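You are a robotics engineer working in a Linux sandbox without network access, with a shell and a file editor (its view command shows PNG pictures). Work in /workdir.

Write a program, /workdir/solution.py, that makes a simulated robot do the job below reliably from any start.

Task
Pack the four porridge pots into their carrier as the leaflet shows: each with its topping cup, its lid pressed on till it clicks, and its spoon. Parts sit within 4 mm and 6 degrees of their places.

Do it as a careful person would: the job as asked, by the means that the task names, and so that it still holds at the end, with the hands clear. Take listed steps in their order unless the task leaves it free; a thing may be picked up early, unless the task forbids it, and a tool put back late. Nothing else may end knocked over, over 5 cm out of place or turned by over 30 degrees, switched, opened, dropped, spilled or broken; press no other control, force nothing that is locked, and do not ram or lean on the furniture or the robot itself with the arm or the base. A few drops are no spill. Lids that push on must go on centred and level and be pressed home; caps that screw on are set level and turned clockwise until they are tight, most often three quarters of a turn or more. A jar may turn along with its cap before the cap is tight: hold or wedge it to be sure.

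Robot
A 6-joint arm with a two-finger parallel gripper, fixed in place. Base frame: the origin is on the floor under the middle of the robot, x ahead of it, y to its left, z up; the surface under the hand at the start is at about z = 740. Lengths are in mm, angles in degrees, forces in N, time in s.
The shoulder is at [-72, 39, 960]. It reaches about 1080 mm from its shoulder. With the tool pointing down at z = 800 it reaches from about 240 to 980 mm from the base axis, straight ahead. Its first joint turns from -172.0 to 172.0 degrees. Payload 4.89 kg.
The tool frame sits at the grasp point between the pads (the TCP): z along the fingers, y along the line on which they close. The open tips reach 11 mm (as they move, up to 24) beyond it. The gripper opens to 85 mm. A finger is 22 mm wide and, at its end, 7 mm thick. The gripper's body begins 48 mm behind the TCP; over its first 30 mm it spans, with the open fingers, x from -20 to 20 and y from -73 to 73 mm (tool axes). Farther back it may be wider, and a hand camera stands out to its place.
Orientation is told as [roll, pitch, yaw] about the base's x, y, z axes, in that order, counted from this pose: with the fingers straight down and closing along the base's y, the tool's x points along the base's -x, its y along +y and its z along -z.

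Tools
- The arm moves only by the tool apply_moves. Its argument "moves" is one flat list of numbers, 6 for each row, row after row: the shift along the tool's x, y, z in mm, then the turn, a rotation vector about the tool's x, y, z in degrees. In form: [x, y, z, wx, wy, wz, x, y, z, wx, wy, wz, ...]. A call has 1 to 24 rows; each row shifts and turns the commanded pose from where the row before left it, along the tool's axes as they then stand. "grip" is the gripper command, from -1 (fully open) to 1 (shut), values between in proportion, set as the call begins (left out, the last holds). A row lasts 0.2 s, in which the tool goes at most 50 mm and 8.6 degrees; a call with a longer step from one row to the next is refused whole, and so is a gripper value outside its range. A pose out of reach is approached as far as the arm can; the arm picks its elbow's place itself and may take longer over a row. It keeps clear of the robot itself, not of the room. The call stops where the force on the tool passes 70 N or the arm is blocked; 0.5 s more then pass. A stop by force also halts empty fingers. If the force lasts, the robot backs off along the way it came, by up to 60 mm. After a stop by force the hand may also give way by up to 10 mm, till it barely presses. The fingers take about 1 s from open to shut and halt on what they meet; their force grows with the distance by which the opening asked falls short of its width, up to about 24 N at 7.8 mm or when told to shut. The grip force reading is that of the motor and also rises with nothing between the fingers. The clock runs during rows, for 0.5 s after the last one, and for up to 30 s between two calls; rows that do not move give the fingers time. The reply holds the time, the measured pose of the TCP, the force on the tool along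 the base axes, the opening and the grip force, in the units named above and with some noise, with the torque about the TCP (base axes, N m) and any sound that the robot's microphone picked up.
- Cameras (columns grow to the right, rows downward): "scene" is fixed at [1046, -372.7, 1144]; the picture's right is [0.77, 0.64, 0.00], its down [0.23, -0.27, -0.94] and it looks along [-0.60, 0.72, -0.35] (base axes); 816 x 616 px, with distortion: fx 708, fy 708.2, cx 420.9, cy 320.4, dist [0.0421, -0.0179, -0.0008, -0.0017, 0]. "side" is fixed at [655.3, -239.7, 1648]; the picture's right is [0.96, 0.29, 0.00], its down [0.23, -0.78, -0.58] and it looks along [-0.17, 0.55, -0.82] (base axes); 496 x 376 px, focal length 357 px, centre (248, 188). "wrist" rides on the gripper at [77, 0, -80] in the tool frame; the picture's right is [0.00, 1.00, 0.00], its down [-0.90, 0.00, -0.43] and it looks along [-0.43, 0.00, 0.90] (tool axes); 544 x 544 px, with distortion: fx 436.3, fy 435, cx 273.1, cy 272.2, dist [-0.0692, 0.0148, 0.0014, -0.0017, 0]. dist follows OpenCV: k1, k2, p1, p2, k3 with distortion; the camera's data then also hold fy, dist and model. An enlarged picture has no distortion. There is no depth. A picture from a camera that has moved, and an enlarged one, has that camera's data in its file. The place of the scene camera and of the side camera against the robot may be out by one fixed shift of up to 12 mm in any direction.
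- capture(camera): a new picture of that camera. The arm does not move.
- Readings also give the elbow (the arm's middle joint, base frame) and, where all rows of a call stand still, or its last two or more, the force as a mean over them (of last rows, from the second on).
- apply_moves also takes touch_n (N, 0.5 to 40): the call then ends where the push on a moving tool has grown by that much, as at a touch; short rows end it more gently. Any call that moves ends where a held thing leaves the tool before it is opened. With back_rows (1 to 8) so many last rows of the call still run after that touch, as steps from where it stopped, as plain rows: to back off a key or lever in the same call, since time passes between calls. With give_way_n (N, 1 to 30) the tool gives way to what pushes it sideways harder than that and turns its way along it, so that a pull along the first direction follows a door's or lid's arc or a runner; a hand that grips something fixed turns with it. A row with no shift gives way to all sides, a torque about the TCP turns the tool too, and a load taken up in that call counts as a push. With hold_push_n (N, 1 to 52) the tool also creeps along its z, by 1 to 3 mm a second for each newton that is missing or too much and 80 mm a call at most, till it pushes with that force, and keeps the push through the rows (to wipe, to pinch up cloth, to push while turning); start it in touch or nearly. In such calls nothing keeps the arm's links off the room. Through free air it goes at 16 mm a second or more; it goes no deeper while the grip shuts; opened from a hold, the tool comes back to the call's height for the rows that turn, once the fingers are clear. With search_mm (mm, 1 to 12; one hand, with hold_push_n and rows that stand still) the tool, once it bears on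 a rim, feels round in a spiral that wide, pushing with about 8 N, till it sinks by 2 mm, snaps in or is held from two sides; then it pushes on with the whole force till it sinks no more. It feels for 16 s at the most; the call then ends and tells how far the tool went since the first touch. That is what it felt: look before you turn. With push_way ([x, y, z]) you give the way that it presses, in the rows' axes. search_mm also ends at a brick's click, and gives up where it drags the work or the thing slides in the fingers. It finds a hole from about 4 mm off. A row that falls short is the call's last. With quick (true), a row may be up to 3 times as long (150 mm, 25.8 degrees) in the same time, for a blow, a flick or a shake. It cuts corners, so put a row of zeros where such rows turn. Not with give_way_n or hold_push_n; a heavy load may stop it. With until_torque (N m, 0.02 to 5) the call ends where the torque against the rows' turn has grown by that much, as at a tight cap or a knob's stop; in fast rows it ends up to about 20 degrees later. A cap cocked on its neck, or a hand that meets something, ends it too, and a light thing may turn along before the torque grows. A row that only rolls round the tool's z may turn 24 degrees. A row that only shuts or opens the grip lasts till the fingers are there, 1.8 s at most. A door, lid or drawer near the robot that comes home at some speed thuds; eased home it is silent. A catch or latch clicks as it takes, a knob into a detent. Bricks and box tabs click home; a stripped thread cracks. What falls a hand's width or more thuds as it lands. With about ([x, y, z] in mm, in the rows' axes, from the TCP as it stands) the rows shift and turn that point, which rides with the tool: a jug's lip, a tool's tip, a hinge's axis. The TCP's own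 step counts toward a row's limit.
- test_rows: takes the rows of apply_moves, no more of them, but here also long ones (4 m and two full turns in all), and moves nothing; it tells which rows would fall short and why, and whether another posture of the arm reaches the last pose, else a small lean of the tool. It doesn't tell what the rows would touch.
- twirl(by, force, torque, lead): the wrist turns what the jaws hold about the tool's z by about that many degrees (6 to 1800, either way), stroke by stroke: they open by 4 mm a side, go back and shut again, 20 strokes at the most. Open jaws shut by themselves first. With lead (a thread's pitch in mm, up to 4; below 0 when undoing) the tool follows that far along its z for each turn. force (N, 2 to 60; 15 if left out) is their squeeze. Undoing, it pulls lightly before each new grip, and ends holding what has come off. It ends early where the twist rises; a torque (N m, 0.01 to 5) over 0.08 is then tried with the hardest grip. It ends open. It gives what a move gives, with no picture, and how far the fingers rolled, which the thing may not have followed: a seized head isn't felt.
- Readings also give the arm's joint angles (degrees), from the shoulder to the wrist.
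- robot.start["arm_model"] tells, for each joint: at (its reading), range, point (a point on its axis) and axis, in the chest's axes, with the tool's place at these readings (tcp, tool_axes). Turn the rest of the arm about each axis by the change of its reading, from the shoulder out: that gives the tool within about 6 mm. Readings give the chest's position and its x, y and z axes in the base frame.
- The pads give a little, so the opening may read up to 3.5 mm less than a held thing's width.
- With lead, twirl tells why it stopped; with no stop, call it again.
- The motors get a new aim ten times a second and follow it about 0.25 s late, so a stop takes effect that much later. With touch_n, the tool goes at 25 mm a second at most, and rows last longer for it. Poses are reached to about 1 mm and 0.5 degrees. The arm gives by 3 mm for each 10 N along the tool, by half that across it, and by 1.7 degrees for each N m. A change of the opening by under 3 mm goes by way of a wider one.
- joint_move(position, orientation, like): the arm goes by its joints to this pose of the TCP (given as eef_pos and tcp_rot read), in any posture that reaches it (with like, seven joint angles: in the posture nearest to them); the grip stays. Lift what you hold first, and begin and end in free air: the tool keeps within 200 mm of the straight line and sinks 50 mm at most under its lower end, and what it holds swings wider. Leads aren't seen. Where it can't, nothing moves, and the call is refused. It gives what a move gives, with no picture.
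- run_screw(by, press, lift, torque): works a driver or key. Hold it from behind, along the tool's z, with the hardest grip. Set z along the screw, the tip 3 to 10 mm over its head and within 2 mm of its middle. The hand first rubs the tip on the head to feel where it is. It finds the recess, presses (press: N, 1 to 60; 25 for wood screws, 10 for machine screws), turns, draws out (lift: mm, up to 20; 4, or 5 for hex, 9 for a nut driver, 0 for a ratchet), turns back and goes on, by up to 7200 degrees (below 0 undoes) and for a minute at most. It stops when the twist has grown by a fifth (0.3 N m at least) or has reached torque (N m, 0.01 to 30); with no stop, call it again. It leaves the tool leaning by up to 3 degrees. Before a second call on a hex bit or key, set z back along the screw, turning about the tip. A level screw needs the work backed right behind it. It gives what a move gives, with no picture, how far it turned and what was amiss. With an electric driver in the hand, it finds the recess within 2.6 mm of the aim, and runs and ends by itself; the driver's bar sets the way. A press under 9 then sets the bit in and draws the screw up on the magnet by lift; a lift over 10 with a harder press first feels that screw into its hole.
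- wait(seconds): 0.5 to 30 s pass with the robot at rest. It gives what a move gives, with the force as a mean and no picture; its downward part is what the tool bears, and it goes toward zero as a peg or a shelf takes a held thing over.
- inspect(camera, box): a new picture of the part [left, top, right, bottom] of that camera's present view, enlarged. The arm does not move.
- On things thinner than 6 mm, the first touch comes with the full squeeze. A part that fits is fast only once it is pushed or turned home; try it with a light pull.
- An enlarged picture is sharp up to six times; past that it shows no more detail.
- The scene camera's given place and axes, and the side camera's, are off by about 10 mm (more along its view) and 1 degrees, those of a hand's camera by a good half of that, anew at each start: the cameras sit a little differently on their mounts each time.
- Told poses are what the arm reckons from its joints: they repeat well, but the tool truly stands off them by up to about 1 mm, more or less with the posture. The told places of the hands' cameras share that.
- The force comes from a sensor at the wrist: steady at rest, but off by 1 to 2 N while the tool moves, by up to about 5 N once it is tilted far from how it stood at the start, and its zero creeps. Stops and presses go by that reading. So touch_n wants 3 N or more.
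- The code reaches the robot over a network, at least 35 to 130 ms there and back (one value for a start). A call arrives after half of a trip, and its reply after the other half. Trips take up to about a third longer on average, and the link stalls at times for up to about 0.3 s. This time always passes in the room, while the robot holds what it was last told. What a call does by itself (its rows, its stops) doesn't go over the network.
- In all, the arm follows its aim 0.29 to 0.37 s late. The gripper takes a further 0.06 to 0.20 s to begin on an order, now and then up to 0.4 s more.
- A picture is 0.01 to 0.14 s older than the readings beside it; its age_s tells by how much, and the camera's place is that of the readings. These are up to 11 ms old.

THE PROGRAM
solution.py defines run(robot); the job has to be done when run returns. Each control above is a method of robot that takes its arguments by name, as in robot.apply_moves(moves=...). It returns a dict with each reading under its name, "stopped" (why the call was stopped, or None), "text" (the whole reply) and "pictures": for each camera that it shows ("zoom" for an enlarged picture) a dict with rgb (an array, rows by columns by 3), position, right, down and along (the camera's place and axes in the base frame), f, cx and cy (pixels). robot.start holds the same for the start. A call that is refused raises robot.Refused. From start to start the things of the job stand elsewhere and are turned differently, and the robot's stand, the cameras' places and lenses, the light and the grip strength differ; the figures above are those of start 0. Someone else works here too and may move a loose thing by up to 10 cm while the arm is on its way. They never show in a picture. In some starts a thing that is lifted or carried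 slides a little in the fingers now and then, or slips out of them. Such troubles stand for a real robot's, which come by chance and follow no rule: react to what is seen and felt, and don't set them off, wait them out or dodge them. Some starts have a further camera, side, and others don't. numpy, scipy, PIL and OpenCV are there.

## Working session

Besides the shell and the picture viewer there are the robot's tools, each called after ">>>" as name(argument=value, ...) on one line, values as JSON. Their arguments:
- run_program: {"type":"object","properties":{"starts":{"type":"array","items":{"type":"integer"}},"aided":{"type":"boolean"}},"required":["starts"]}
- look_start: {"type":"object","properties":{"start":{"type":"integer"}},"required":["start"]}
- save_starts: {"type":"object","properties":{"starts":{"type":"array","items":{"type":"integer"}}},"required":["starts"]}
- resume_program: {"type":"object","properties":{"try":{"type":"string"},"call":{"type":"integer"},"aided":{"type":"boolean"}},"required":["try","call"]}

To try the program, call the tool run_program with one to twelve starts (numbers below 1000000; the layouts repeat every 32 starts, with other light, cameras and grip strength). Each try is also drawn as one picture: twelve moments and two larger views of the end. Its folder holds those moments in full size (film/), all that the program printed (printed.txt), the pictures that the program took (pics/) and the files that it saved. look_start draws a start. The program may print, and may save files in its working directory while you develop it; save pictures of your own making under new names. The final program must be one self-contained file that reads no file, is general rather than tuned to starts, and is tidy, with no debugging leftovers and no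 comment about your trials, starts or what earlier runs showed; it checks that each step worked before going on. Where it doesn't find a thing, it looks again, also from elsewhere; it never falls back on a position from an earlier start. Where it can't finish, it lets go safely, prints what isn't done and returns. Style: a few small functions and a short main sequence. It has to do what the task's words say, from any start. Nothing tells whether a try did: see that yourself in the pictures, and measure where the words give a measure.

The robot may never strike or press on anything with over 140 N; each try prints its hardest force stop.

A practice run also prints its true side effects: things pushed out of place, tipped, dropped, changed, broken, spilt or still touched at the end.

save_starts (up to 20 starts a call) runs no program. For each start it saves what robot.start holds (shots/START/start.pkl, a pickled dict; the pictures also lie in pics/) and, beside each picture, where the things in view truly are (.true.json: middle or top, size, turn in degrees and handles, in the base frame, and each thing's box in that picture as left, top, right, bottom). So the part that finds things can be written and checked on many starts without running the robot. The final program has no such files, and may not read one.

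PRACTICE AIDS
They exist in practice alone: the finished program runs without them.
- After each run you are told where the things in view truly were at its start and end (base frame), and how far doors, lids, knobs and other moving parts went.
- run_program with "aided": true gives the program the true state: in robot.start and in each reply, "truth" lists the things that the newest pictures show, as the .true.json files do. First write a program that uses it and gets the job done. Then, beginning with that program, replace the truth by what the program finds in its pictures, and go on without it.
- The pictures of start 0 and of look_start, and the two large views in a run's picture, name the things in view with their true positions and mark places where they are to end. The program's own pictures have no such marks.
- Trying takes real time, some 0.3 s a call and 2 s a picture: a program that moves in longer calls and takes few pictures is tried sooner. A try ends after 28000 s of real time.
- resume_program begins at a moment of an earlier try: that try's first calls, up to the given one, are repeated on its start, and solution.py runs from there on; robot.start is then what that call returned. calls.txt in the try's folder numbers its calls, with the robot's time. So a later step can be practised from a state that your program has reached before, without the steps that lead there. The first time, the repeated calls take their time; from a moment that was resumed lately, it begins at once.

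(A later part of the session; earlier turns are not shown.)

```bash
cd /workdir; cat src/c_plan.py
```

```text
# ---------------------------------------------------------------- reach and room

BASE = np.array([60.0, 0.0, 960.0])
DOWN = turn(Y * 180)
CELL, SPAN = 2.0, 1300.0
MARGINS = np.array([0, 2, 4, 8, 14, 22, 34, 48, 62, 76])
ROOMY = 14
BOWS = [0 * X] + [apply(turn(Z * yaw), X * size) for size, yaw in product((50, 110, 190), range(0, 360, 45))]


def posture(hands):
    """For tool poses: the first and last joints' angles, the arm's stretch, and the middles of the wrist's housings."""
    x, y, z, tcp = np.moveaxis(hands[..., :3, :], -1, 0)
    outer = tcp - 242 * z
    east, north = (outer - BASE)[..., 0], (outer - BASE)[..., 1]
    swing = np.arctan2(north, east) - np.arcsin(np.minimum(134 / np.hypot(east, north), 1))
    across = np.stack([-np.sin(swing), np.cos(swing), 0 * swing], -1)
    link = unit(np.cross(z, across))
    inner = outer - 100 * link
    roll = np.degrees(np.arctan2((link * y).sum(-1), -(link * x).sum(-1)))
    stretch = np.linalg.norm(inner - 134 * across - BASE, axis=-1)
    return np.degrees(swing), roll, stretch, np.stack([outer, inner, inner - 65 * across, inner - 130 * across], -2)


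def reachable(hands, limit=808):
    """Within the joints' ranges, and not so high and near on the left that the arm would meet the robot's body."""
    swing, roll, stretch, housings = posture(hands)
    x, y, z = np.moveaxis(housings[..., 0, :] - BASE, -1, 0)
    return (abs(roll) < 168) & (stretch < limit) & (np.hypot(x, y) > np.where(swing > 30, 245 + z / 2, 280))


@cache
def hand_points(*openings):
    """Points that fill the hand at these openings, each with its radius, in the tool frame."""
    def filled(low, high, step, radius):
        axes = [np.linspace(a, b, int(abs(b - a) / step) + 2) for a, b in zip(low, high)]
        return [(*point, radius) for point in product(*axes)]
    points = [(0, 0, z, 46) for z in (-120, -160, -200)]
    for low, high in (((-16, -69, -75), (16, 69, -52)), ((66, -14, -121), (98, 14, -80)), ((-54, -13, -116), (-34, 13, -70))):
        points += filled(low, high, 20, 8)
    for opening in openings:
        for low, high in finger_boxes(opening):
            points += filled(low, high, 15, 0)
    return np.array(points)


def balls(hands, points):
    """The middles and radii of balls that fill the hand and the wrist, for each tool pose."""
    middles = points[:, :3] @ hands[:, :3, :3].transpose(0, 2, 1) + hands[:, None, :3, 3]
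    return np.concatenate([middles, posture(hands)[3]], 1), np.r_[points[:, 3], [60] * 4]


def cells(points):
    return ((points[..., :2] + SPAN) / CELL).round().astype(np.int32).clip(0, int(2 * SPAN / CELL) - 1)


def level_ground(height):
    return np.full((int(2 * SPAN / CELL),) * 2, height, np.int16)


def paint(heights, points, height):
    outline = cv2.convexHull(cells(points))
    x, y, w, h = cv2.boundingRect(outline)
    inside = cv2.fillConvexPoly(np.zeros((h, w), np.uint8), outline - (x, y), 1) > 0
    window = heights[y:y + h, x:x + w]
    window[inside] = np.maximum(window[inside], round(height))


def map_ground(views):
    """Heights of the bare room: the table, and walls beyond all the wood that was seen."""
    ticks = np.arange(-SPAN, SPAN, 8.0)
    grid = np.stack([*np.meshgrid(ticks, ticks), np.full((len(ticks),) * 2, TABLE)], -1)
    wood = [ellipse(BASE, X * 300, Y * 300, 12)[:, :3]]
    for view in views:
        patch = cv2.erode((view.mask("wood") > 127).astype(np.uint8), np.ones((7, 7)))
        _, labels, stats, _ = cv2.connectedComponentsWithStats(patch)
        wide = np.r_[0, stats[1:, cv2.CC_STAT_AREA] > 8000].astype(np.float32)[labels]
        wood.append(grid[view.sees(grid) & (view.pixel_size(grid) > 0.2) & (sample(wide, view.project(grid)) > 0.9)])
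    return cv2.fillConvexPoly(level_ground(3000), cv2.convexHull(cells(np.vstack(wood))), TABLE)


class Obstacles:
    """The highest thing within each of the margins around every spot of the table."""

    def __init__(self, ground, things):
        self.things, heights = things, ground.copy()
        for thing in things:
            hull = thing.hull
            for level in np.arange(hull[:, 2].max(), hull[:, 2].min(), -6):
                paint(heights, hull[hull[:, 2] > level - 7], level)
        layers = [heights]
        for k in range(1, int(MARGINS[-1] / CELL) + 1):
            heights = cv2.dilate(heights, cv2.getStructuringElement(cv2.MORPH_CROSS if k % 2 else cv2.MORPH_RECT, (3, 3)))
            if k * CELL in MARGINS:
                layers.append(heights)
        self.layers = np.stack(layers, -1)

    def under(self, points, layer=slice(None)):
        column, row = np.moveaxis(cells(points), -1, 0)
        return self.layers[row, column, layer]

    def astray(self, points):
        """How far the points lie outside the area between the things, beyond which the table may end."""
        area = cv2.convexHull(np.array([thing.middle[:2] for thing in self.things if thing.shape is not LEAFLET], np.float32))
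        return np.array([max(-cv2.pointPolygonTest(area, tuple(point[:2]), True), 0) for point in points])

    def clearance(self, hands, points):
        """For each tool pose, how far the hand keeps sideways from all that reaches up to it."""
        middles, radii = balls(hands, points)
        free = ((middles[..., 2] - radii - 1)[..., None] > self.under(middles)).sum(-1)
        return np.minimum((np.r_[-1, MARGINS][free] - radii).min(-1), ROOMY)

    def headroom(self, hands, points, room):
        """For each tool pose, how far the hand could sink before it came level with anything within this room."""
        middles, radii = balls(hands, points)
        return (middles[..., 2] - radii - self.under(middles, np.searchsorted(MARGINS, radii + room))).min(-1)


def sweep(start, goal):
    """Closely spaced tool poses from start to goal. The hand turns the way its last joint allows,
    and its lean changes evenly, so that what it holds stays upright."""
    def split(hand):
        x, y, z, w = Rotation.from_matrix((hand @ DOWN)[:3, :3]).as_quat()
        yaw, (swing, roll) = np.degrees(2 * np.arctan2(z, w)), posture(hand)[:2]
        lean = Rotation.from_matrix((turn(Z * -yaw) @ hand @ DOWN)[:3, :3]).as_rotvec(degrees=True)
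        return np.r_[hand[:3, 3], lean, yaw + 360 * round((swing - roll - yaw) / 360)]
    return np.array([shift(s[:3]) @ turn(Z * s[6]) @ turn(s[3:6]) @ DOWN for s in np.linspace(split(start), split(goal), 120)])


def thinned(poses):
    """Of closely spaced poses, as few as keep each step within a row's length."""
    kept = [poses[0]]
    for before, pose in zip(poses, poses[1:]):
        step = step_between(kept[-1], pose)
        if np.linalg.norm(step[:3]) > 40 or np.linalg.norm(step[3:]) > 7.5:
            kept.append(before)
    return [*kept[1:], poses[-1]]


def route(start, goal, obstacles, points, load=None):
    """A short, roomy way as a list of tool poses; None if there is no free one. A load, given by its
    points in the tool frame, is carried as low as things allow and kept away from the table's edge."""
    straight, best, least = sweep(start, goal), None, np.inf
    bulge = 1 - np.linspace(-1, 1, len(straight)) ** 2
    lowest = straight[:, 2, 3] if load is None else TABLE + 22 - (straight[:, 2, :3] @ load.T).min(1)
    for room, bow in product((ROOMY, 8, 2), BOWS):
        hands = straight.copy()
        hands[:, :3, 3] += np.outer(bulge, bow)
        heights = np.maximum(hands[:, 2, 3] - obstacles.headroom(hands, points, room) + 18, lowest)
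        heights[[0, -1]] = np.maximum(heights[[0, -1]], (start[2, 3], goal[2, 3]))
        gone = np.linalg.norm(np.diff(hands[:, :2, 3], axis=0, prepend=hands[:1, :2, 3]), axis=1).cumsum()
        hands[:, 2, 3] = (heights - np.maximum(abs(gone[:, None] - gone) - 20, 0)).max(1)
        way = np.vstack([start[:3, 3], hands[:, :3, 3], goal[:3, 3]])
        hazard = 0 if load is None else ((way[:, 2] - lowest.mean()) / 35) ** 2 + (obstacles.astray(way) / 15) ** 2
        cost = (np.linalg.norm(np.gradient(way, axis=0), axis=1) * (1 + hazard)).sum() * (ROOMY / room) ** 0.5 + 20 * (ROOMY - room)
        if cost < least and reachable(hands[3:], 812).all():
            best, least = hands, cost
    return None if best is None else [*thinned(sweep(start, best[0])), *thinned(best), *thinned(sweep(best[-1], goal))]


def parking_spots(obstacles, near):
    """Free, flat spots among the things, at an easy reach and not far from a place."""
    spots = np.array([(x, y, 0) for x, y in product(np.arange(-1000.0, 1000, 20), repeat=2)])
    spots = spots[obstacles.astray(spots) < 10]
    heights = obstacles.under(spots)
    spots[:, 2] = heights[:, 0]
    lowest = cv2.erode(obstacles.layers[..., 0], np.ones((45, 45)))[tuple(cells(spots).T[::-1])]
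    room = MARGINS[(heights <= spots[:, 2:]).sum(1) - 1] * (lowest == spots[:, 2]) * (spots[:, 2] <= TRAY_TOP)
    order = np.argsort(np.linalg.norm(spots - near, axis=1) / 20 - room + abs(np.hypot(*(spots - BASE)[:, :2].T) - 600) / 8)
    chosen = []
    for spot in spots[order][room[order] >= 48]:
        if all(np.linalg.norm(spot - other) > 80 for other in chosen):
            chosen.append(spot)
    return chosen[:7]


# ---------------------------------------------------------------- grasps

APPROACH = 80


@dataclass
class Grasp:
    """A way to hold a part: the tool's pose in the part's frame, the width held, the opening around the part,
    a cost for being less sure than others, whether the part can be packed with it, and the way that
    the fingertips feel on for the surface under a flat part."""
    tool: np.ndarray
    width: float
    opening: float
    cost: float
    final: bool = False
    feel: np.ndarray = None


def touching(point, attitude, way):
    """The tool's pose in which the nearly shut fingertips, coming along a way, first meet the point."""
    leading = np.sign((way @ attitude[:3, :3]).round(2)) * (11, 7, 0)
    return shift(point) @ attitude @ shift(-leading - Z * tip_length(10))


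@cache
def grasps(shape):
    def family(point, beyond, width, opening, leans, cost=0, spins=(0,)):
        """The fingers close on the point and reach so far beyond it, leaning from the part's axis."""
        return [Grasp(shift(point) @ turn(Z * spin) @ turn(Y * lean * side) @ DOWN @ shift(Z * (beyond - tip_length(width))),
                      width, opening, cost + min(lean, 45) / 2, lean < 40)
                for lean in leans for side in {1, -1 if lean % 180 else 1} for spin in spins]
    slight, steep = (0, 12, 24, 35), (45, 60, 90, 120, 135, 180)
    if shape is POT:
        return family(Z * 76.5, 15, 57.3, 72, slight) + family(Z * 44, 14, 52, 72, steep[:5], 10) + family(Z * 44, 3, 52, 62, steep[1:4], 40)
    if shape is LID:
        return family(Z * 12, 7, 58.3, 72, slight[:3]) + family(Z * 13, 3, 58.3, 72, slight, 15) + family(Z * 8, 0, 58.3, 72, steep, 20)
    if shape is not SPOON:
        return family(Z * 23, 3, 52, 68, slight) + family(Z * 23, 0, 52, 68, steep[:3], 20) + family(Z * 19, -5, 52, 68, steep[3:], 20)
    found = family((0, 0.9, 91), 10, 6.5, 28, slight[:3], spins=(0, 180))
    for z, lean, side, spin in product((60, 38, 14), (45, 60, 90, 120, 135), (1, -1), (90, 270)):
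        attitude = turn(Z * spin) @ turn(Y * lean * side) @ DOWN
        way = Y * np.sign(attitude[1, 2])
        found.append(Grasp(touching(Z * z, attitude, way), 10, 20, 20 + abs(z - 55) / 2, feel=way * 6))
    return found


def hand_costs(stations, points, obstacles, current):
    """The costs of tool poses that are each gone through by way of some stations, the first of which is the pose itself."""
    slant = np.degrees(np.arccos(np.clip(-stations[0][:, 2, 2], -1, 1)))
    usable = (slant < 66) & np.all([reachable(hands) for hands in (*stations, shift(Z * 90) @ stations[0])], 0)
    costs = np.full(len(slant), np.inf)
    if usable.any():
        room = np.min([obstacles.clearance(hands[usable], points) for hands in stations], 0)
        _, roll, stretch, _ = posture(stations[0][usable])
        costs[usable] = (np.where(room < 0, np.inf, 80 / (1 + np.maximum(room, 0) / 2)) + slant[usable] / 5
                         + abs(roll - posture(current)[1]) / 60 + np.maximum(abs(roll) - 140, 0) / 3
                         + np.maximum(stretch - 780, 0) / 2 + np.maximum(330 - stretch, 0) / 5)
    return costs


def grasp_costs(shape, poses, obstacles, current, packing=False):
    """For each of the shape's poses and each grasp: the least cost, and the spin of the shape that has it."""
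    spins = np.array([turn(Z * spin) for spin in (range(0, 360, 10) if isinstance(shape, Round) else [0])])
    costs = np.full((len(poses), len(grasps(shape)), len(spins)), np.inf)
    for k, grasp in enumerate(grasps(shape)):
        if grasp.final or not packing:
            hands = (np.array(poses)[:, None] @ spins @ grasp.tool).reshape(-1, 4, 4)
            stations = [hands, hands @ shift(Z * -35), hands @ shift(Z * -APPROACH), shift(Z * 45) @ hands]
            points = hand_points(grasp.width, grasp.width + 8 if packing else grasp.opening)
            costs[:, k] = hand_costs(stations, points, obstacles, current).reshape(len(poses), -1) + grasp.cost / 2
    return costs.min(-1), spins[costs.argmin(-1)]


def next_step(takes, puts):
    """Which place and grasp come next on the cheapest way to the first of the places, with new grips at up to
    three others; None if there is no such way. takes holds each grasp's cost now, puts its cost at each place."""
    onward = np.r_[0, np.full(len(puts) - 1, np.inf)][:, None]
    for _ in range(3):
        onward[1:, 0] = (puts[1:] + (puts + onward).min(0)).min(1) + 100
    totals = takes + puts + onward
    return np.unravel_index(totals.argmin(), totals.shape) if totals.min() < np.inf else None


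def best_drag(spoon, obstacles, current):
    """How to drag a hemmed-in spoon to where it can be gripped: the tool's pose on it and the way; or None."""
    spine, points = apply(spoon.pose, np.outer(np.arange(6, 105, 7), Z)), hand_points(0)
    hands = np.array([touching(point + Z * 2, turn(Z * yaw) @ spoon_heading @ turn(Y * slant) @ turn(Z * spin) @ DOWN, -Z)
                      for spoon_heading in [turn(Z * heading(spoon.pose[:3, 2]))] for point in spine[[0, 3, 6, 9, 12]]
                      for yaw, slant, spin in product(range(0, 360, 45), (0, 20, 35), range(0, 360, 90))])
    costs = hand_costs([hands, hands @ shift(Z * -APPROACH)], points, obstacles, current)
    hands, shares = hands[np.argsort(costs)[:60]], np.linspace(0, 1, 9)
    ways = np.array([turn(Z * yaw)[:3, :3] @ unit(spoon.pose[:3, 2] * (1, 1, 0)) * far for yaw in range(0, 360, 15) for far in (30, 60, 100)])
    swept = spine + (ways[:, None] * shares[:, None])[:, :, None]
    ways = ways[(obstacles.under(swept)[..., 0] < swept[..., 2] + 3).all((1, 2)) & (obstacles.astray(spoon.middle + ways) <= obstacles.astray([spoon.middle]) + 20)]
    ends = grasp_costs(SPOON, [shift(way) @ spoon.pose for way in ways], obstacles, current)[0].min(1) if len(ways) else []
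    for way in ways[np.argsort(np.minimum(ends, 200) + np.linalg.norm(ways, axis=1) * np.where(np.isinf(ends), -0.1, 0.1))]:
        costs = hand_costs([*(shift(way * share) @ hands for share in shares), hands @ shift(Z * -APPROACH)], points, obstacles, current)
        if costs.min() < np.inf:
            return hands[costs.argmin()], way
    return None
```

```bash
cd /workdir; cat src/d_run.py
```

```text
# ---------------------------------------------------------------- the arm

class Setback(Exception):
    """A step didn't work out; the part is to be tried afresh."""


class Arm:
    def __init__(self, robot):
        self.robot, self.reply, self.heard = robot, robot.start, ""
        self.lens = Lens(white_balance([robot.start["pictures"]["scene"]["rgb"]]))
        self.load = self.grip = None

    @property
    def hand(self):
        pose = shift(self.reply["eef_pos"])
        pose[:3, :3] = Rotation.from_euler("xyz", self.reply["tcp_rot"], degrees=True).as_matrix()
        return pose @ DOWN

    @property
    def opening(self):
        return self.reply["width"]

    def follow(self, poses, **options):
        """Go through the tool poses, taking the held part along; tells whether nothing stopped the arm."""
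        rows = np.array([step_between(a, b) for a, b in zip([self.hand, *poses], [*poses, poses[-1]])])
        rows[abs(rows) < 1e-6] = 0
        for first in range(0, len(rows), 24):
            self.reply = self.robot.apply_moves(moves=rows[first:first + 24].ravel().tolist(), **options)
            self.heard += self.reply["text"].partition("heard:")[2].partition("\n")[0]
            if self.reply["stopped"]:
                break
        stopped = self.reply["stopped"]
        if self.load:
            self.load.pose = self.hand @ self.grip
            if stopped or self.opening < 3:
                self.check_load()
        return not stopped

    def check_load(self):
        self.reply = self.robot.wait(seconds=1.0)
        if self.opening < 3:
            part, self.load = self.load, None
            raise Setback(f"the {part} slipped out of the fingers")

    def glide(self, goal, step=20.0, **options):
        """Go straight to a nearby pose."""
        start = self.hand
        way, rotvec = np.split(step_between(start, goal), 2)
        count = int(max(np.linalg.norm(way) / step, np.linalg.norm(rotvec) / 3)) + 1
        return self.follow([start @ shift(way * t) @ turn(rotvec * t) for t in np.arange(1, count + 1) / count], **options)

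    def back_off(self):
        self.glide(self.hand @ shift(Z * -APPROACH), 12)

    def open_to(self, opening):
        self.reply = self.robot.apply_moves(moves=[0.0] * 6, grip=float(1 - 2 * opening / 85))

    def hold(self, part):
        self.load, self.grip = part, inverse(self.hand) @ part.pose

    def hand_for(self, pose, above=0.0):
        """The tool's pose that brings the held part so far above a pose."""
        return shift(Z * above) @ pose @ inverse(self.grip)

    def release(self):
        self.load = None
        self.open_to(min(self.opening + (7 if self.opening < 20 else 11), 85))
        self.back_off()

    def look(self):
        return View(self.robot.capture(camera="wrist")["pictures"]["wrist"], self.lens, self.hand, self.opening)


def looking_at(place, yaw, distance):
    """The downward tool pose from which the camera has the place in the middle of its picture."""
    return shift(place) @ turn(Z * yaw) @ DOWN @ shift(-np.array([77, 0, -80]) - distance * np.array([-0.43, 0, 0.9]))


def around_base(azimuth, radius):
    return shift(BASE * (1, 1, 0)) @ turn(Z * azimuth) @ shift([radius, 0, 1070]) @ DOWN


# ---------------------------------------------------------------- what is where

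ABOVE_ALL = 880.0
WIDE = (14, 10, 6, 4, 3, 2)
SEEN = 0.3


@dataclass
class Place:
    """Where a part can be put: the thing that takes it (None for the table or a tray), the part's pose
    in that thing's frame, how deep it goes in, the things to steer by, and from how high both show well."""
    host: Thing
    offset: np.ndarray
    depth: float
    landmarks: tuple = ()
    headroom: float = 25

    @property
    def pose(self):
        return self.host.pose @ self.offset if self.host else self.offset


class Scene:
    """Knows the things on the table, and moves the arm among them to look at them."""

    def __init__(self, arm):
        self.arm, self.carrier, self.fixtures, self.ground = arm, Thing(CARRIER), [], level_ground(ABOVE_ALL)
        self.pots, self.lids, self.spoons = ([Thing(shape, day[0]) for day in DAYS] for shape in (POT, LID, SPOON))
        self.cups = [Thing(PLAIN_CUP if day[1] in ("banana", "chocolate") else CUP, day[1]) for day in DAYS]
        self.parts = self.pots + self.cups + self.lids + self.spoons
        self.packed, self.views = [], {part: [] for part in self.parts}
        self.fan_offsets, self.origin = cycle([(0, 0), (10, 70), (-10, 30)]), None
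        self.doubts = {part: np.zeros(len(grasps(part.shape))) for part in self.parts}

    def others(self, *excluded):
        return [thing for thing in (self.carrier, *self.fixtures, *self.parts) if thing.pose is not None and thing not in excluded]

    def beneath(self, part):
        """The parts that have to be packed before this one."""
        index = self.parts.index(part)
        return self.parts[index % 4:index:4]

    def seat(self, part):
        day, landmarks = self.parts.index(part) % 4, (self.carrier, *self.beneath(part))
        if part.shape is POT:
            return Place(self.carrier, shift(HOLES[day] - Z * 20), 20, landmarks)
        if part.shape is SPOON:
            return Place(self.carrier, shift(SLOTS[day] - Z * 24), 24, landmarks[::3], 65)
        return Place(self.pots[day], shift(Z * (78 if part.shape is LID else 67)), 18, landmarks)

    def in_seat(self, part):
        """Whether the part is where and how it belongs, as far as pictures can tell."""
        seat = part.at(self.seat(part).pose)
        facing = isinstance(part.shape, Round) or angle(part.pose[:3, 1], seat.pose[:3, 1]) < 20
        return facing and part.tilt < 8 and np.linalg.norm(part.middle - seat.middle) < 4.5

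    def travel(self, goal, opening=None):
        """Go to a tool pose by a free way."""
        arm, obstacles = self.arm, Obstacles(self.ground, self.others(self.arm.load))
        points, load = hand_points(round(arm.opening), opening or round(arm.opening)), None
        if arm.load:
            load = apply(arm.grip, arm.load.shape.hull)
            points = np.vstack([points, np.c_[load, np.zeros(len(load))]])
        poses = route(arm.hand, goal, obstacles, points, load)
        if poses is None:
            raise Setback("there is no free way")
        arm.follow(poses, **({"grip": 1 - 2 * opening / 85} if opening else {}))
        if np.linalg.norm((arm.hand - goal)[:3, 3]) > 15:
            raise Setback("the arm was stopped on its way")

    def views_from(self, hands):
        views = []
        for hand in hands:
            with suppress(Setback):
                self.travel(hand, 85)
                views.append(self.arm.look())
        return views

    def views_of(self, place, distance, turns=(0, -60, 60)):
        """Views from several sides of a place, or of the nearest spot that is easy to reach."""
        out = (place - BASE) * (1, 1, 0)
        aim = place - out + unit(out) * np.clip(np.linalg.norm(out), 430, 790)
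        return self.views_from([looking_at(aim, heading(out) + by, distance) for by in turns])

    def fan(self):
        """Views of the whole table, each time from other spots."""
        middle, (aside, out) = heading(self.carrier.middle - BASE), next(self.fan_offsets)
        stations = [(by, 440) for by in (-40, -20, 0, 20, 40)] + [(by, 660) for by in (34, 17, 0, -17, -34)]
        side = 1 if heading(self.arm.hand[:3, 3] - BASE) < middle else -1
        return self.views_from([around_base(middle + aside + side * by, radius + out) for by, radius in stations])

    def first_views(self):
        """Views of the carrier that calibrate the camera. The scene camera tells roughly where to look."""
        scene = View(self.arm.robot.start["pictures"]["scene"], Lens(self.arm.lens.tint))
        spots = np.vstack([scene.blobs(colour, TRAY_TOP + 20, 600, 12000) for colour in ("yellow", "green")]) - BASE
        azimuths = [heading(spot) for spot in spots if 350 < np.hypot(*spot[:2]) < 1100] or [heading(self.arm.hand[:3, 3])]
        views = []
        for by, radius in product((0, -20, 20, -40, 40), (560, 440, 680)):
            views += self.views_from([around_base((min(azimuths) + max(azimuths)) / 2 + by, radius)])
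            self.carrier.pose = sight_carrier(views[-1]) if views else None
            for turns in ((0, -85, 85), (-45, 45)) if self.carrier.pose is not None else ():
                views += self.views_of(self.carrier.middle, 320, turns)
                if calibrate(self.carrier, views) > 0.75:
                    return views
        raise Setback("the carrier wasn't found")

    def survey(self):
        """Find the carrier, the leaflet, the walls, the parts and the trays."""
        views = self.first_views() + self.fan()
        self.arm.lens.tint = white_balance([view.rgb for view in views])
        for view in views:
            view.masks.clear()
        fit(self.carrier, views, LEVEL, (4, 3, 2, 2), calibrate=True)
        leaflet = find_marked(LEAFLET, LEAFLET.marks, [day[0] for day in DAYS], views, least=0.5)
        self.fixtures += [Thing(LEAFLET, None, leaflet)] if leaflet is not None else []
        missing = [part for part in self.parts if not self.spot(part, views)]
        if missing:
            views += self.fan()
            for part in missing:
                self.spot(part, views)
        self.ground = map_ground(views)
        self.fixtures += find_trays(self.spoons, views, self.others())

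    def spot(self, part, views):
        part.pose = find_part(part, views, self.others(part))
        if part.pose is not None:
            self.views[part] = best_views(part.middle, views)[:3]
            settle(part, self.views[part][0])
        return part.pose is not None

    def search(self, part):
        """Look for a part around where it last was, then all over the table."""
        last, part.pose = part.pose, None
        if last is not None and self.spot(part, self.views_of(np.r_[apply(last, part.shape.centre)[:2], TRAY_TOP + 30], 330)):
            return
        if not self.spot(part, self.fan()):
            raise Setback(f"the {part} wasn't found")

    def examine(self, part):
        """Look at the part from where the hand is; tells how far off it was thought to be.
        From so near it also shows which way a standing spoon faces."""
        view, others, best, least = self.arm.look(), self.others(part), None, SEEN
        for by in (0, 180) if part.standing_spoon else (0,):
            found = part.at(part.pose @ turn(Z * by))
            fit(found, [view, *self.views[part]], freedom(part), WIDE, others)
            support = fit(found.at(found.pose), [view], (1, 1, 1, 1, 1, 1), (4, 3), others)
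            if support > least:
                best, least = found, support + 0.03
        if best is None:
            return np.inf
        settle(best, view)
        error = np.linalg.norm(best.hull - part.hull, axis=1).max()
        part.pose, self.views[part] = best.pose, [view, *self.views[part]][:4]
        return error

    def move(self, thing, pose):
        """Note a new pose; what is packed goes along with the carrier."""
        for part in self.packed if thing is self.carrier else ():
            part.pose = pose @ inverse(thing.pose) @ part.pose
        thing.pose = pose

    def search_carrier(self):
        """Make sure of the carrier: where it last was, else by its slots."""
        riders, views = [part.at(inverse(self.carrier.pose) @ part.pose) for part in self.packed], []
        for by in (0, -80, 80):
            views += self.views_of(self.carrier.middle, 360, (by,))
            found = self.carrier.at(self.carrier.pose)
            if fit(found, views, LEVEL, WIDE, self.others(self.carrier)) < 0.55:
                found.pose = find_marked(CARRIER, SLOTS, ["slot"] * 4, views, LEVEL, riders, self.others(self.carrier, *self.packed), 0.5)
            if found.pose is not None:
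                return self.move(self.carrier, found.pose)
        raise Setback("the carrier wasn't found")

    def sight_place(self, place, view):
        """Measure the place's landmarks anew; tells whether it is about where it was."""
        seen = not place.landmarks
        for thing in place.landmarks:
            found = thing.at(thing.pose)
            if fit(found, [view], (3, 3, 0.01, 0.01, 0.01, 2), WIDE[1:], self.others(thing)) > SEEN + 0.05:
                seen = True
                self.move(thing, found.pose)
        return seen

    def sight_load(self, view):
        """Measure how the part sits in the fingers: it can slide along the pads and turn between them."""
        part, across = self.arm.load, abs(self.arm.grip[1, :3])
        fit(part, [view], np.r_[2.5 - 1.8 * across, 0.8 + 3 * across], WIDE, self.others(part))
        self.arm.hold(part)

    def check_seat(self, part):
        """Measure a part that was put into its seat, from where the hand is or else from all round."""
        view, found = self.arm.look(), part.at(self.seat(part).pose)
        self.sight_place(self.seat(part), view)
        support = fit(found, [view], (2, 2, 1, 3, 3, 2), WIDE[1:], self.others(part))
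        part.pose = found.pose
        if support < SEEN or not self.in_seat(part):
            self.search(part)


# ---------------------------------------------------------------- handling

def parking_places(scene, part, obstacles):
    """Places where the part can be put down to be gripped anew."""
    places = []
    for spot in parking_spots(obstacles, part.middle):
        ways = flat_spoon(8) if part.shape is SPOON else tipped([0], 1) + tipped([88], 8)
        places += [Place(None, rested(part.at(turn(Z * heading(spot - BASE)) @ way), spot), 6) for way in ways]
    for holder in scene.fixtures if part.shape is SPOON else ():
        if holder.shape is HOLDER and all(np.linalg.norm(spoon.middle - holder.middle) > 60 for spoon in scene.others(part, holder, *scene.fixtures)):
            places += [Place(holder, turn(Z * by), 20, (holder,)) for by in (0, 180)]
    return places


def plan(scene, part):
    """The next step toward the part's seat: the grasp, the part's spin for it and the place to bring it to; or None."""
    obstacles, current, places = Obstacles(scene.ground, scene.others(part)), scene.arm.hand, [scene.seat(part)]
    (takes,), (take_spins,) = grasp_costs(part.shape, [part.pose], obstacles, current)
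    around_seat = Obstacles(scene.ground, scene.others(part, *scene.beneath(part)))
    puts, spins = grasp_costs(part.shape, [places[0].pose], around_seat, current, packing=True)
    if np.isinf(takes + puts).all() and np.isfinite(takes).any():
        places += parking_places(scene, part, obstacles)
        parked = grasp_costs(part.shape, [place.pose for place in places], obstacles, current)
        puts, spins = np.vstack([puts, parked[0][1:]]), np.vstack([spins, parked[1][1:]])
    step = next_step(takes + scene.doubts[part], puts)
    if step is None:
        return None
    where, how = step
    scene.doubts[part][how] += 15
    return grasps(part.shape)[how], take_spins[how], replace(places[where], offset=places[where].offset @ spins[where, how])


def drag_clear(scene, part):
    """Drag a spoon that leaves no room for the fingers, by pressing on it with their shut tips."""
    arm, obstacles = scene.arm, Obstacles(scene.ground, scene.others(part))
    drag = best_drag(part, obstacles, arm.hand) if part.shape is SPOON and not part.standing_spoon else None
    if drag is None:
        raise Setback(f"the {part} can't be reached")
    hand, way = drag
    scene.travel(hand @ shift(Z * -APPROACH), 1)
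    if arm.glide(shift(Z * 6) @ hand, 5, touch_n=5):
        arm.glide(shift(Z * -4) @ hand, 1, touch_n=3)
        arm.glide(shift(way) @ arm.hand, 4, hold_push_n=4, push_way=(-arm.hand[2, :3]).tolist())
    arm.back_off()


def approach(scene, part):
    """Bring the open hand before the part, with the part seen where it is thought to be; tells the grasp and the place."""
    for _ in range(5):
        step, error = plan(scene, part), np.inf
        if step is None:
            drag_clear(scene, part)
        else:
            grasp, spin, place = step
            part.pose = part.pose @ spin
            scene.travel(part.pose @ grasp.tool @ shift(Z * -APPROACH), grasp.opening)
            error = scene.examine(part)
            if error < 5:
                return grasp, place
        if error == np.inf:
            scene.search(part)
    raise Setback(f"the {part} wasn't got at")


def take(scene, part, grasp):
    """Close the fingers on the part and lift it."""
    arm = scene.arm
    if not arm.glide(part.pose @ grasp.tool, 5, touch_n=5) or scene.examine(part) > 4:
        arm.back_off()
        raise Setback(f"the {part} wasn't between the fingers")
    if np.linalg.norm((part.pose @ grasp.tool - arm.hand)[:3, 3]) > 1:
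        arm.glide(part.pose @ grasp.tool, 2, touch_n=5)
    if grasp.feel is not None:
        arm.glide(part.pose @ shift(grasp.feel) @ grasp.tool, 1, touch_n=3)
    arm.open_to(0)
    if abs(arm.opening - grasp.width) > 3:
        arm.release()
        raise Setback(f"the grip on the {part} failed")
    off_centre = (inverse(arm.hand) @ part.pose @ grasp.tool)[1, 3]
    part.pose, scene.views[part] = shift(-off_centre * arm.hand[:3, 1]) @ part.pose, []
    scene.origin, arm.heard = Place(None, part.pose, 20), ""
    arm.hold(part)
    arm.glide(shift(Z * 35) @ arm.hand, 10)


def hover(scene, place):
    """Bring the held part over the place and measure both."""
    arm = scene.arm
    scene.travel(arm.hand_for(place.pose, place.depth + place.headroom))
    view = arm.look()
    scene.sight_load(view)
    if not scene.sight_place(place, view):
        raise Setback(f"the place for the {arm.load} isn't where it was")


def lower(arm, place, aside):
    """Lower the held part into the place; tells whether it went in."""
    goal = place.pose @ shift(aside)
    arm.glide(arm.hand_for(goal, place.depth + 12), 5, touch_n=5)
    arm.glide(arm.hand_for(goal, place.depth + 3), 2, touch_n=5)
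    arm.glide(arm.hand_for(goal, -4), 1.5, touch_n=7 if place.host else 4)
    return place.host is None or (arm.load.pose - goal)[2, 3] < 4


def put(scene, place):
    """Put the held part into the place, trying a little to each side if it meets the rim."""
    for aside in (0 * X, 0 * X, X, -X, Y, -Y):
        hover(scene, place)
        if lower(scene.arm, place, 1.2 * aside):
            return scene.arm.release()
    raise Setback(f"the {scene.arm.load} didn't go in")


def let_go(scene):
    """Put a held part back where it was taken from, or failing that down where the hand is."""
    arm = scene.arm
    with suppress(Setback):
        if arm.load:
            put(scene, scene.origin)
    with suppress(Setback):
        if arm.load:
            arm.glide(shift(Z * (TABLE - arm.load.hull[:, 2].min())) @ arm.hand, 5, touch_n=4)
            arm.release()


def press_home(scene, lid):
    """Press a lid that hasn't clicked with the shut fingertips."""
    arm = scene.arm
    top = shift(apply(lid.pose, Z * (LID.height + tip_length(0)))) @ turn(Z * heading(-arm.hand[:3, 0])) @ DOWN
    scene.travel(shift(Z * 25) @ top, 1)
    arm.glide(shift(Z * -14) @ top, 1.5, touch_n=25)
    arm.back_off()
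    if "snap" not in arm.heard:
        raise Setback(f"the {lid} didn't click")


def pack(scene, part):
    """Bring a part to its seat, with new grips on the way where it lies badly."""
    for _ in range(6):
        if scene.in_seat(part):
            if part.shape is LID and "snap" not in scene.arm.heard:
                press_home(scene, part)
            return scene.packed.append(part)
        grasp, place = approach(scene, part)
        take(scene, part, grasp)
        put(scene, place)
        if place.host is scene.seat(part).host:
            scene.check_seat(part)
        else:
            scene.search(part)
    raise Setback(f"the {part} didn't get to its place")


def attempt(scene, part):
    """Try a few times to pack a part, looking for it anew after each setback."""
    for setbacks in range(4):
        try:
            if setbacks or part.pose is None:
                scene.search(part)
                scene.search_carrier()
            return pack(scene, part)
        except Setback as setback:
            print(f"Setback: {setback}.")
            let_go(scene)


def run(robot):
    scene = Scene(Arm(robot))
    try:
        scene.survey()
        for step in (scene.pots, scene.cups, scene.lids, scene.spoons):
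            for part in sorted(step, key=lambda part: part.pose is None or part.tilt > 30) * 2:
                if part not in scene.packed and all(earlier in scene.packed for earlier in scene.beneath(part)):
                    attempt(scene, part)
        scene.views_of(scene.carrier.middle, 400, (0,))
    except Setback as setback:
        print(f"Setback: {setback}.")
    for part in scene.parts:
        if part not in scene.packed:
            print(f"Not done: the {part} isn't packed.")
```

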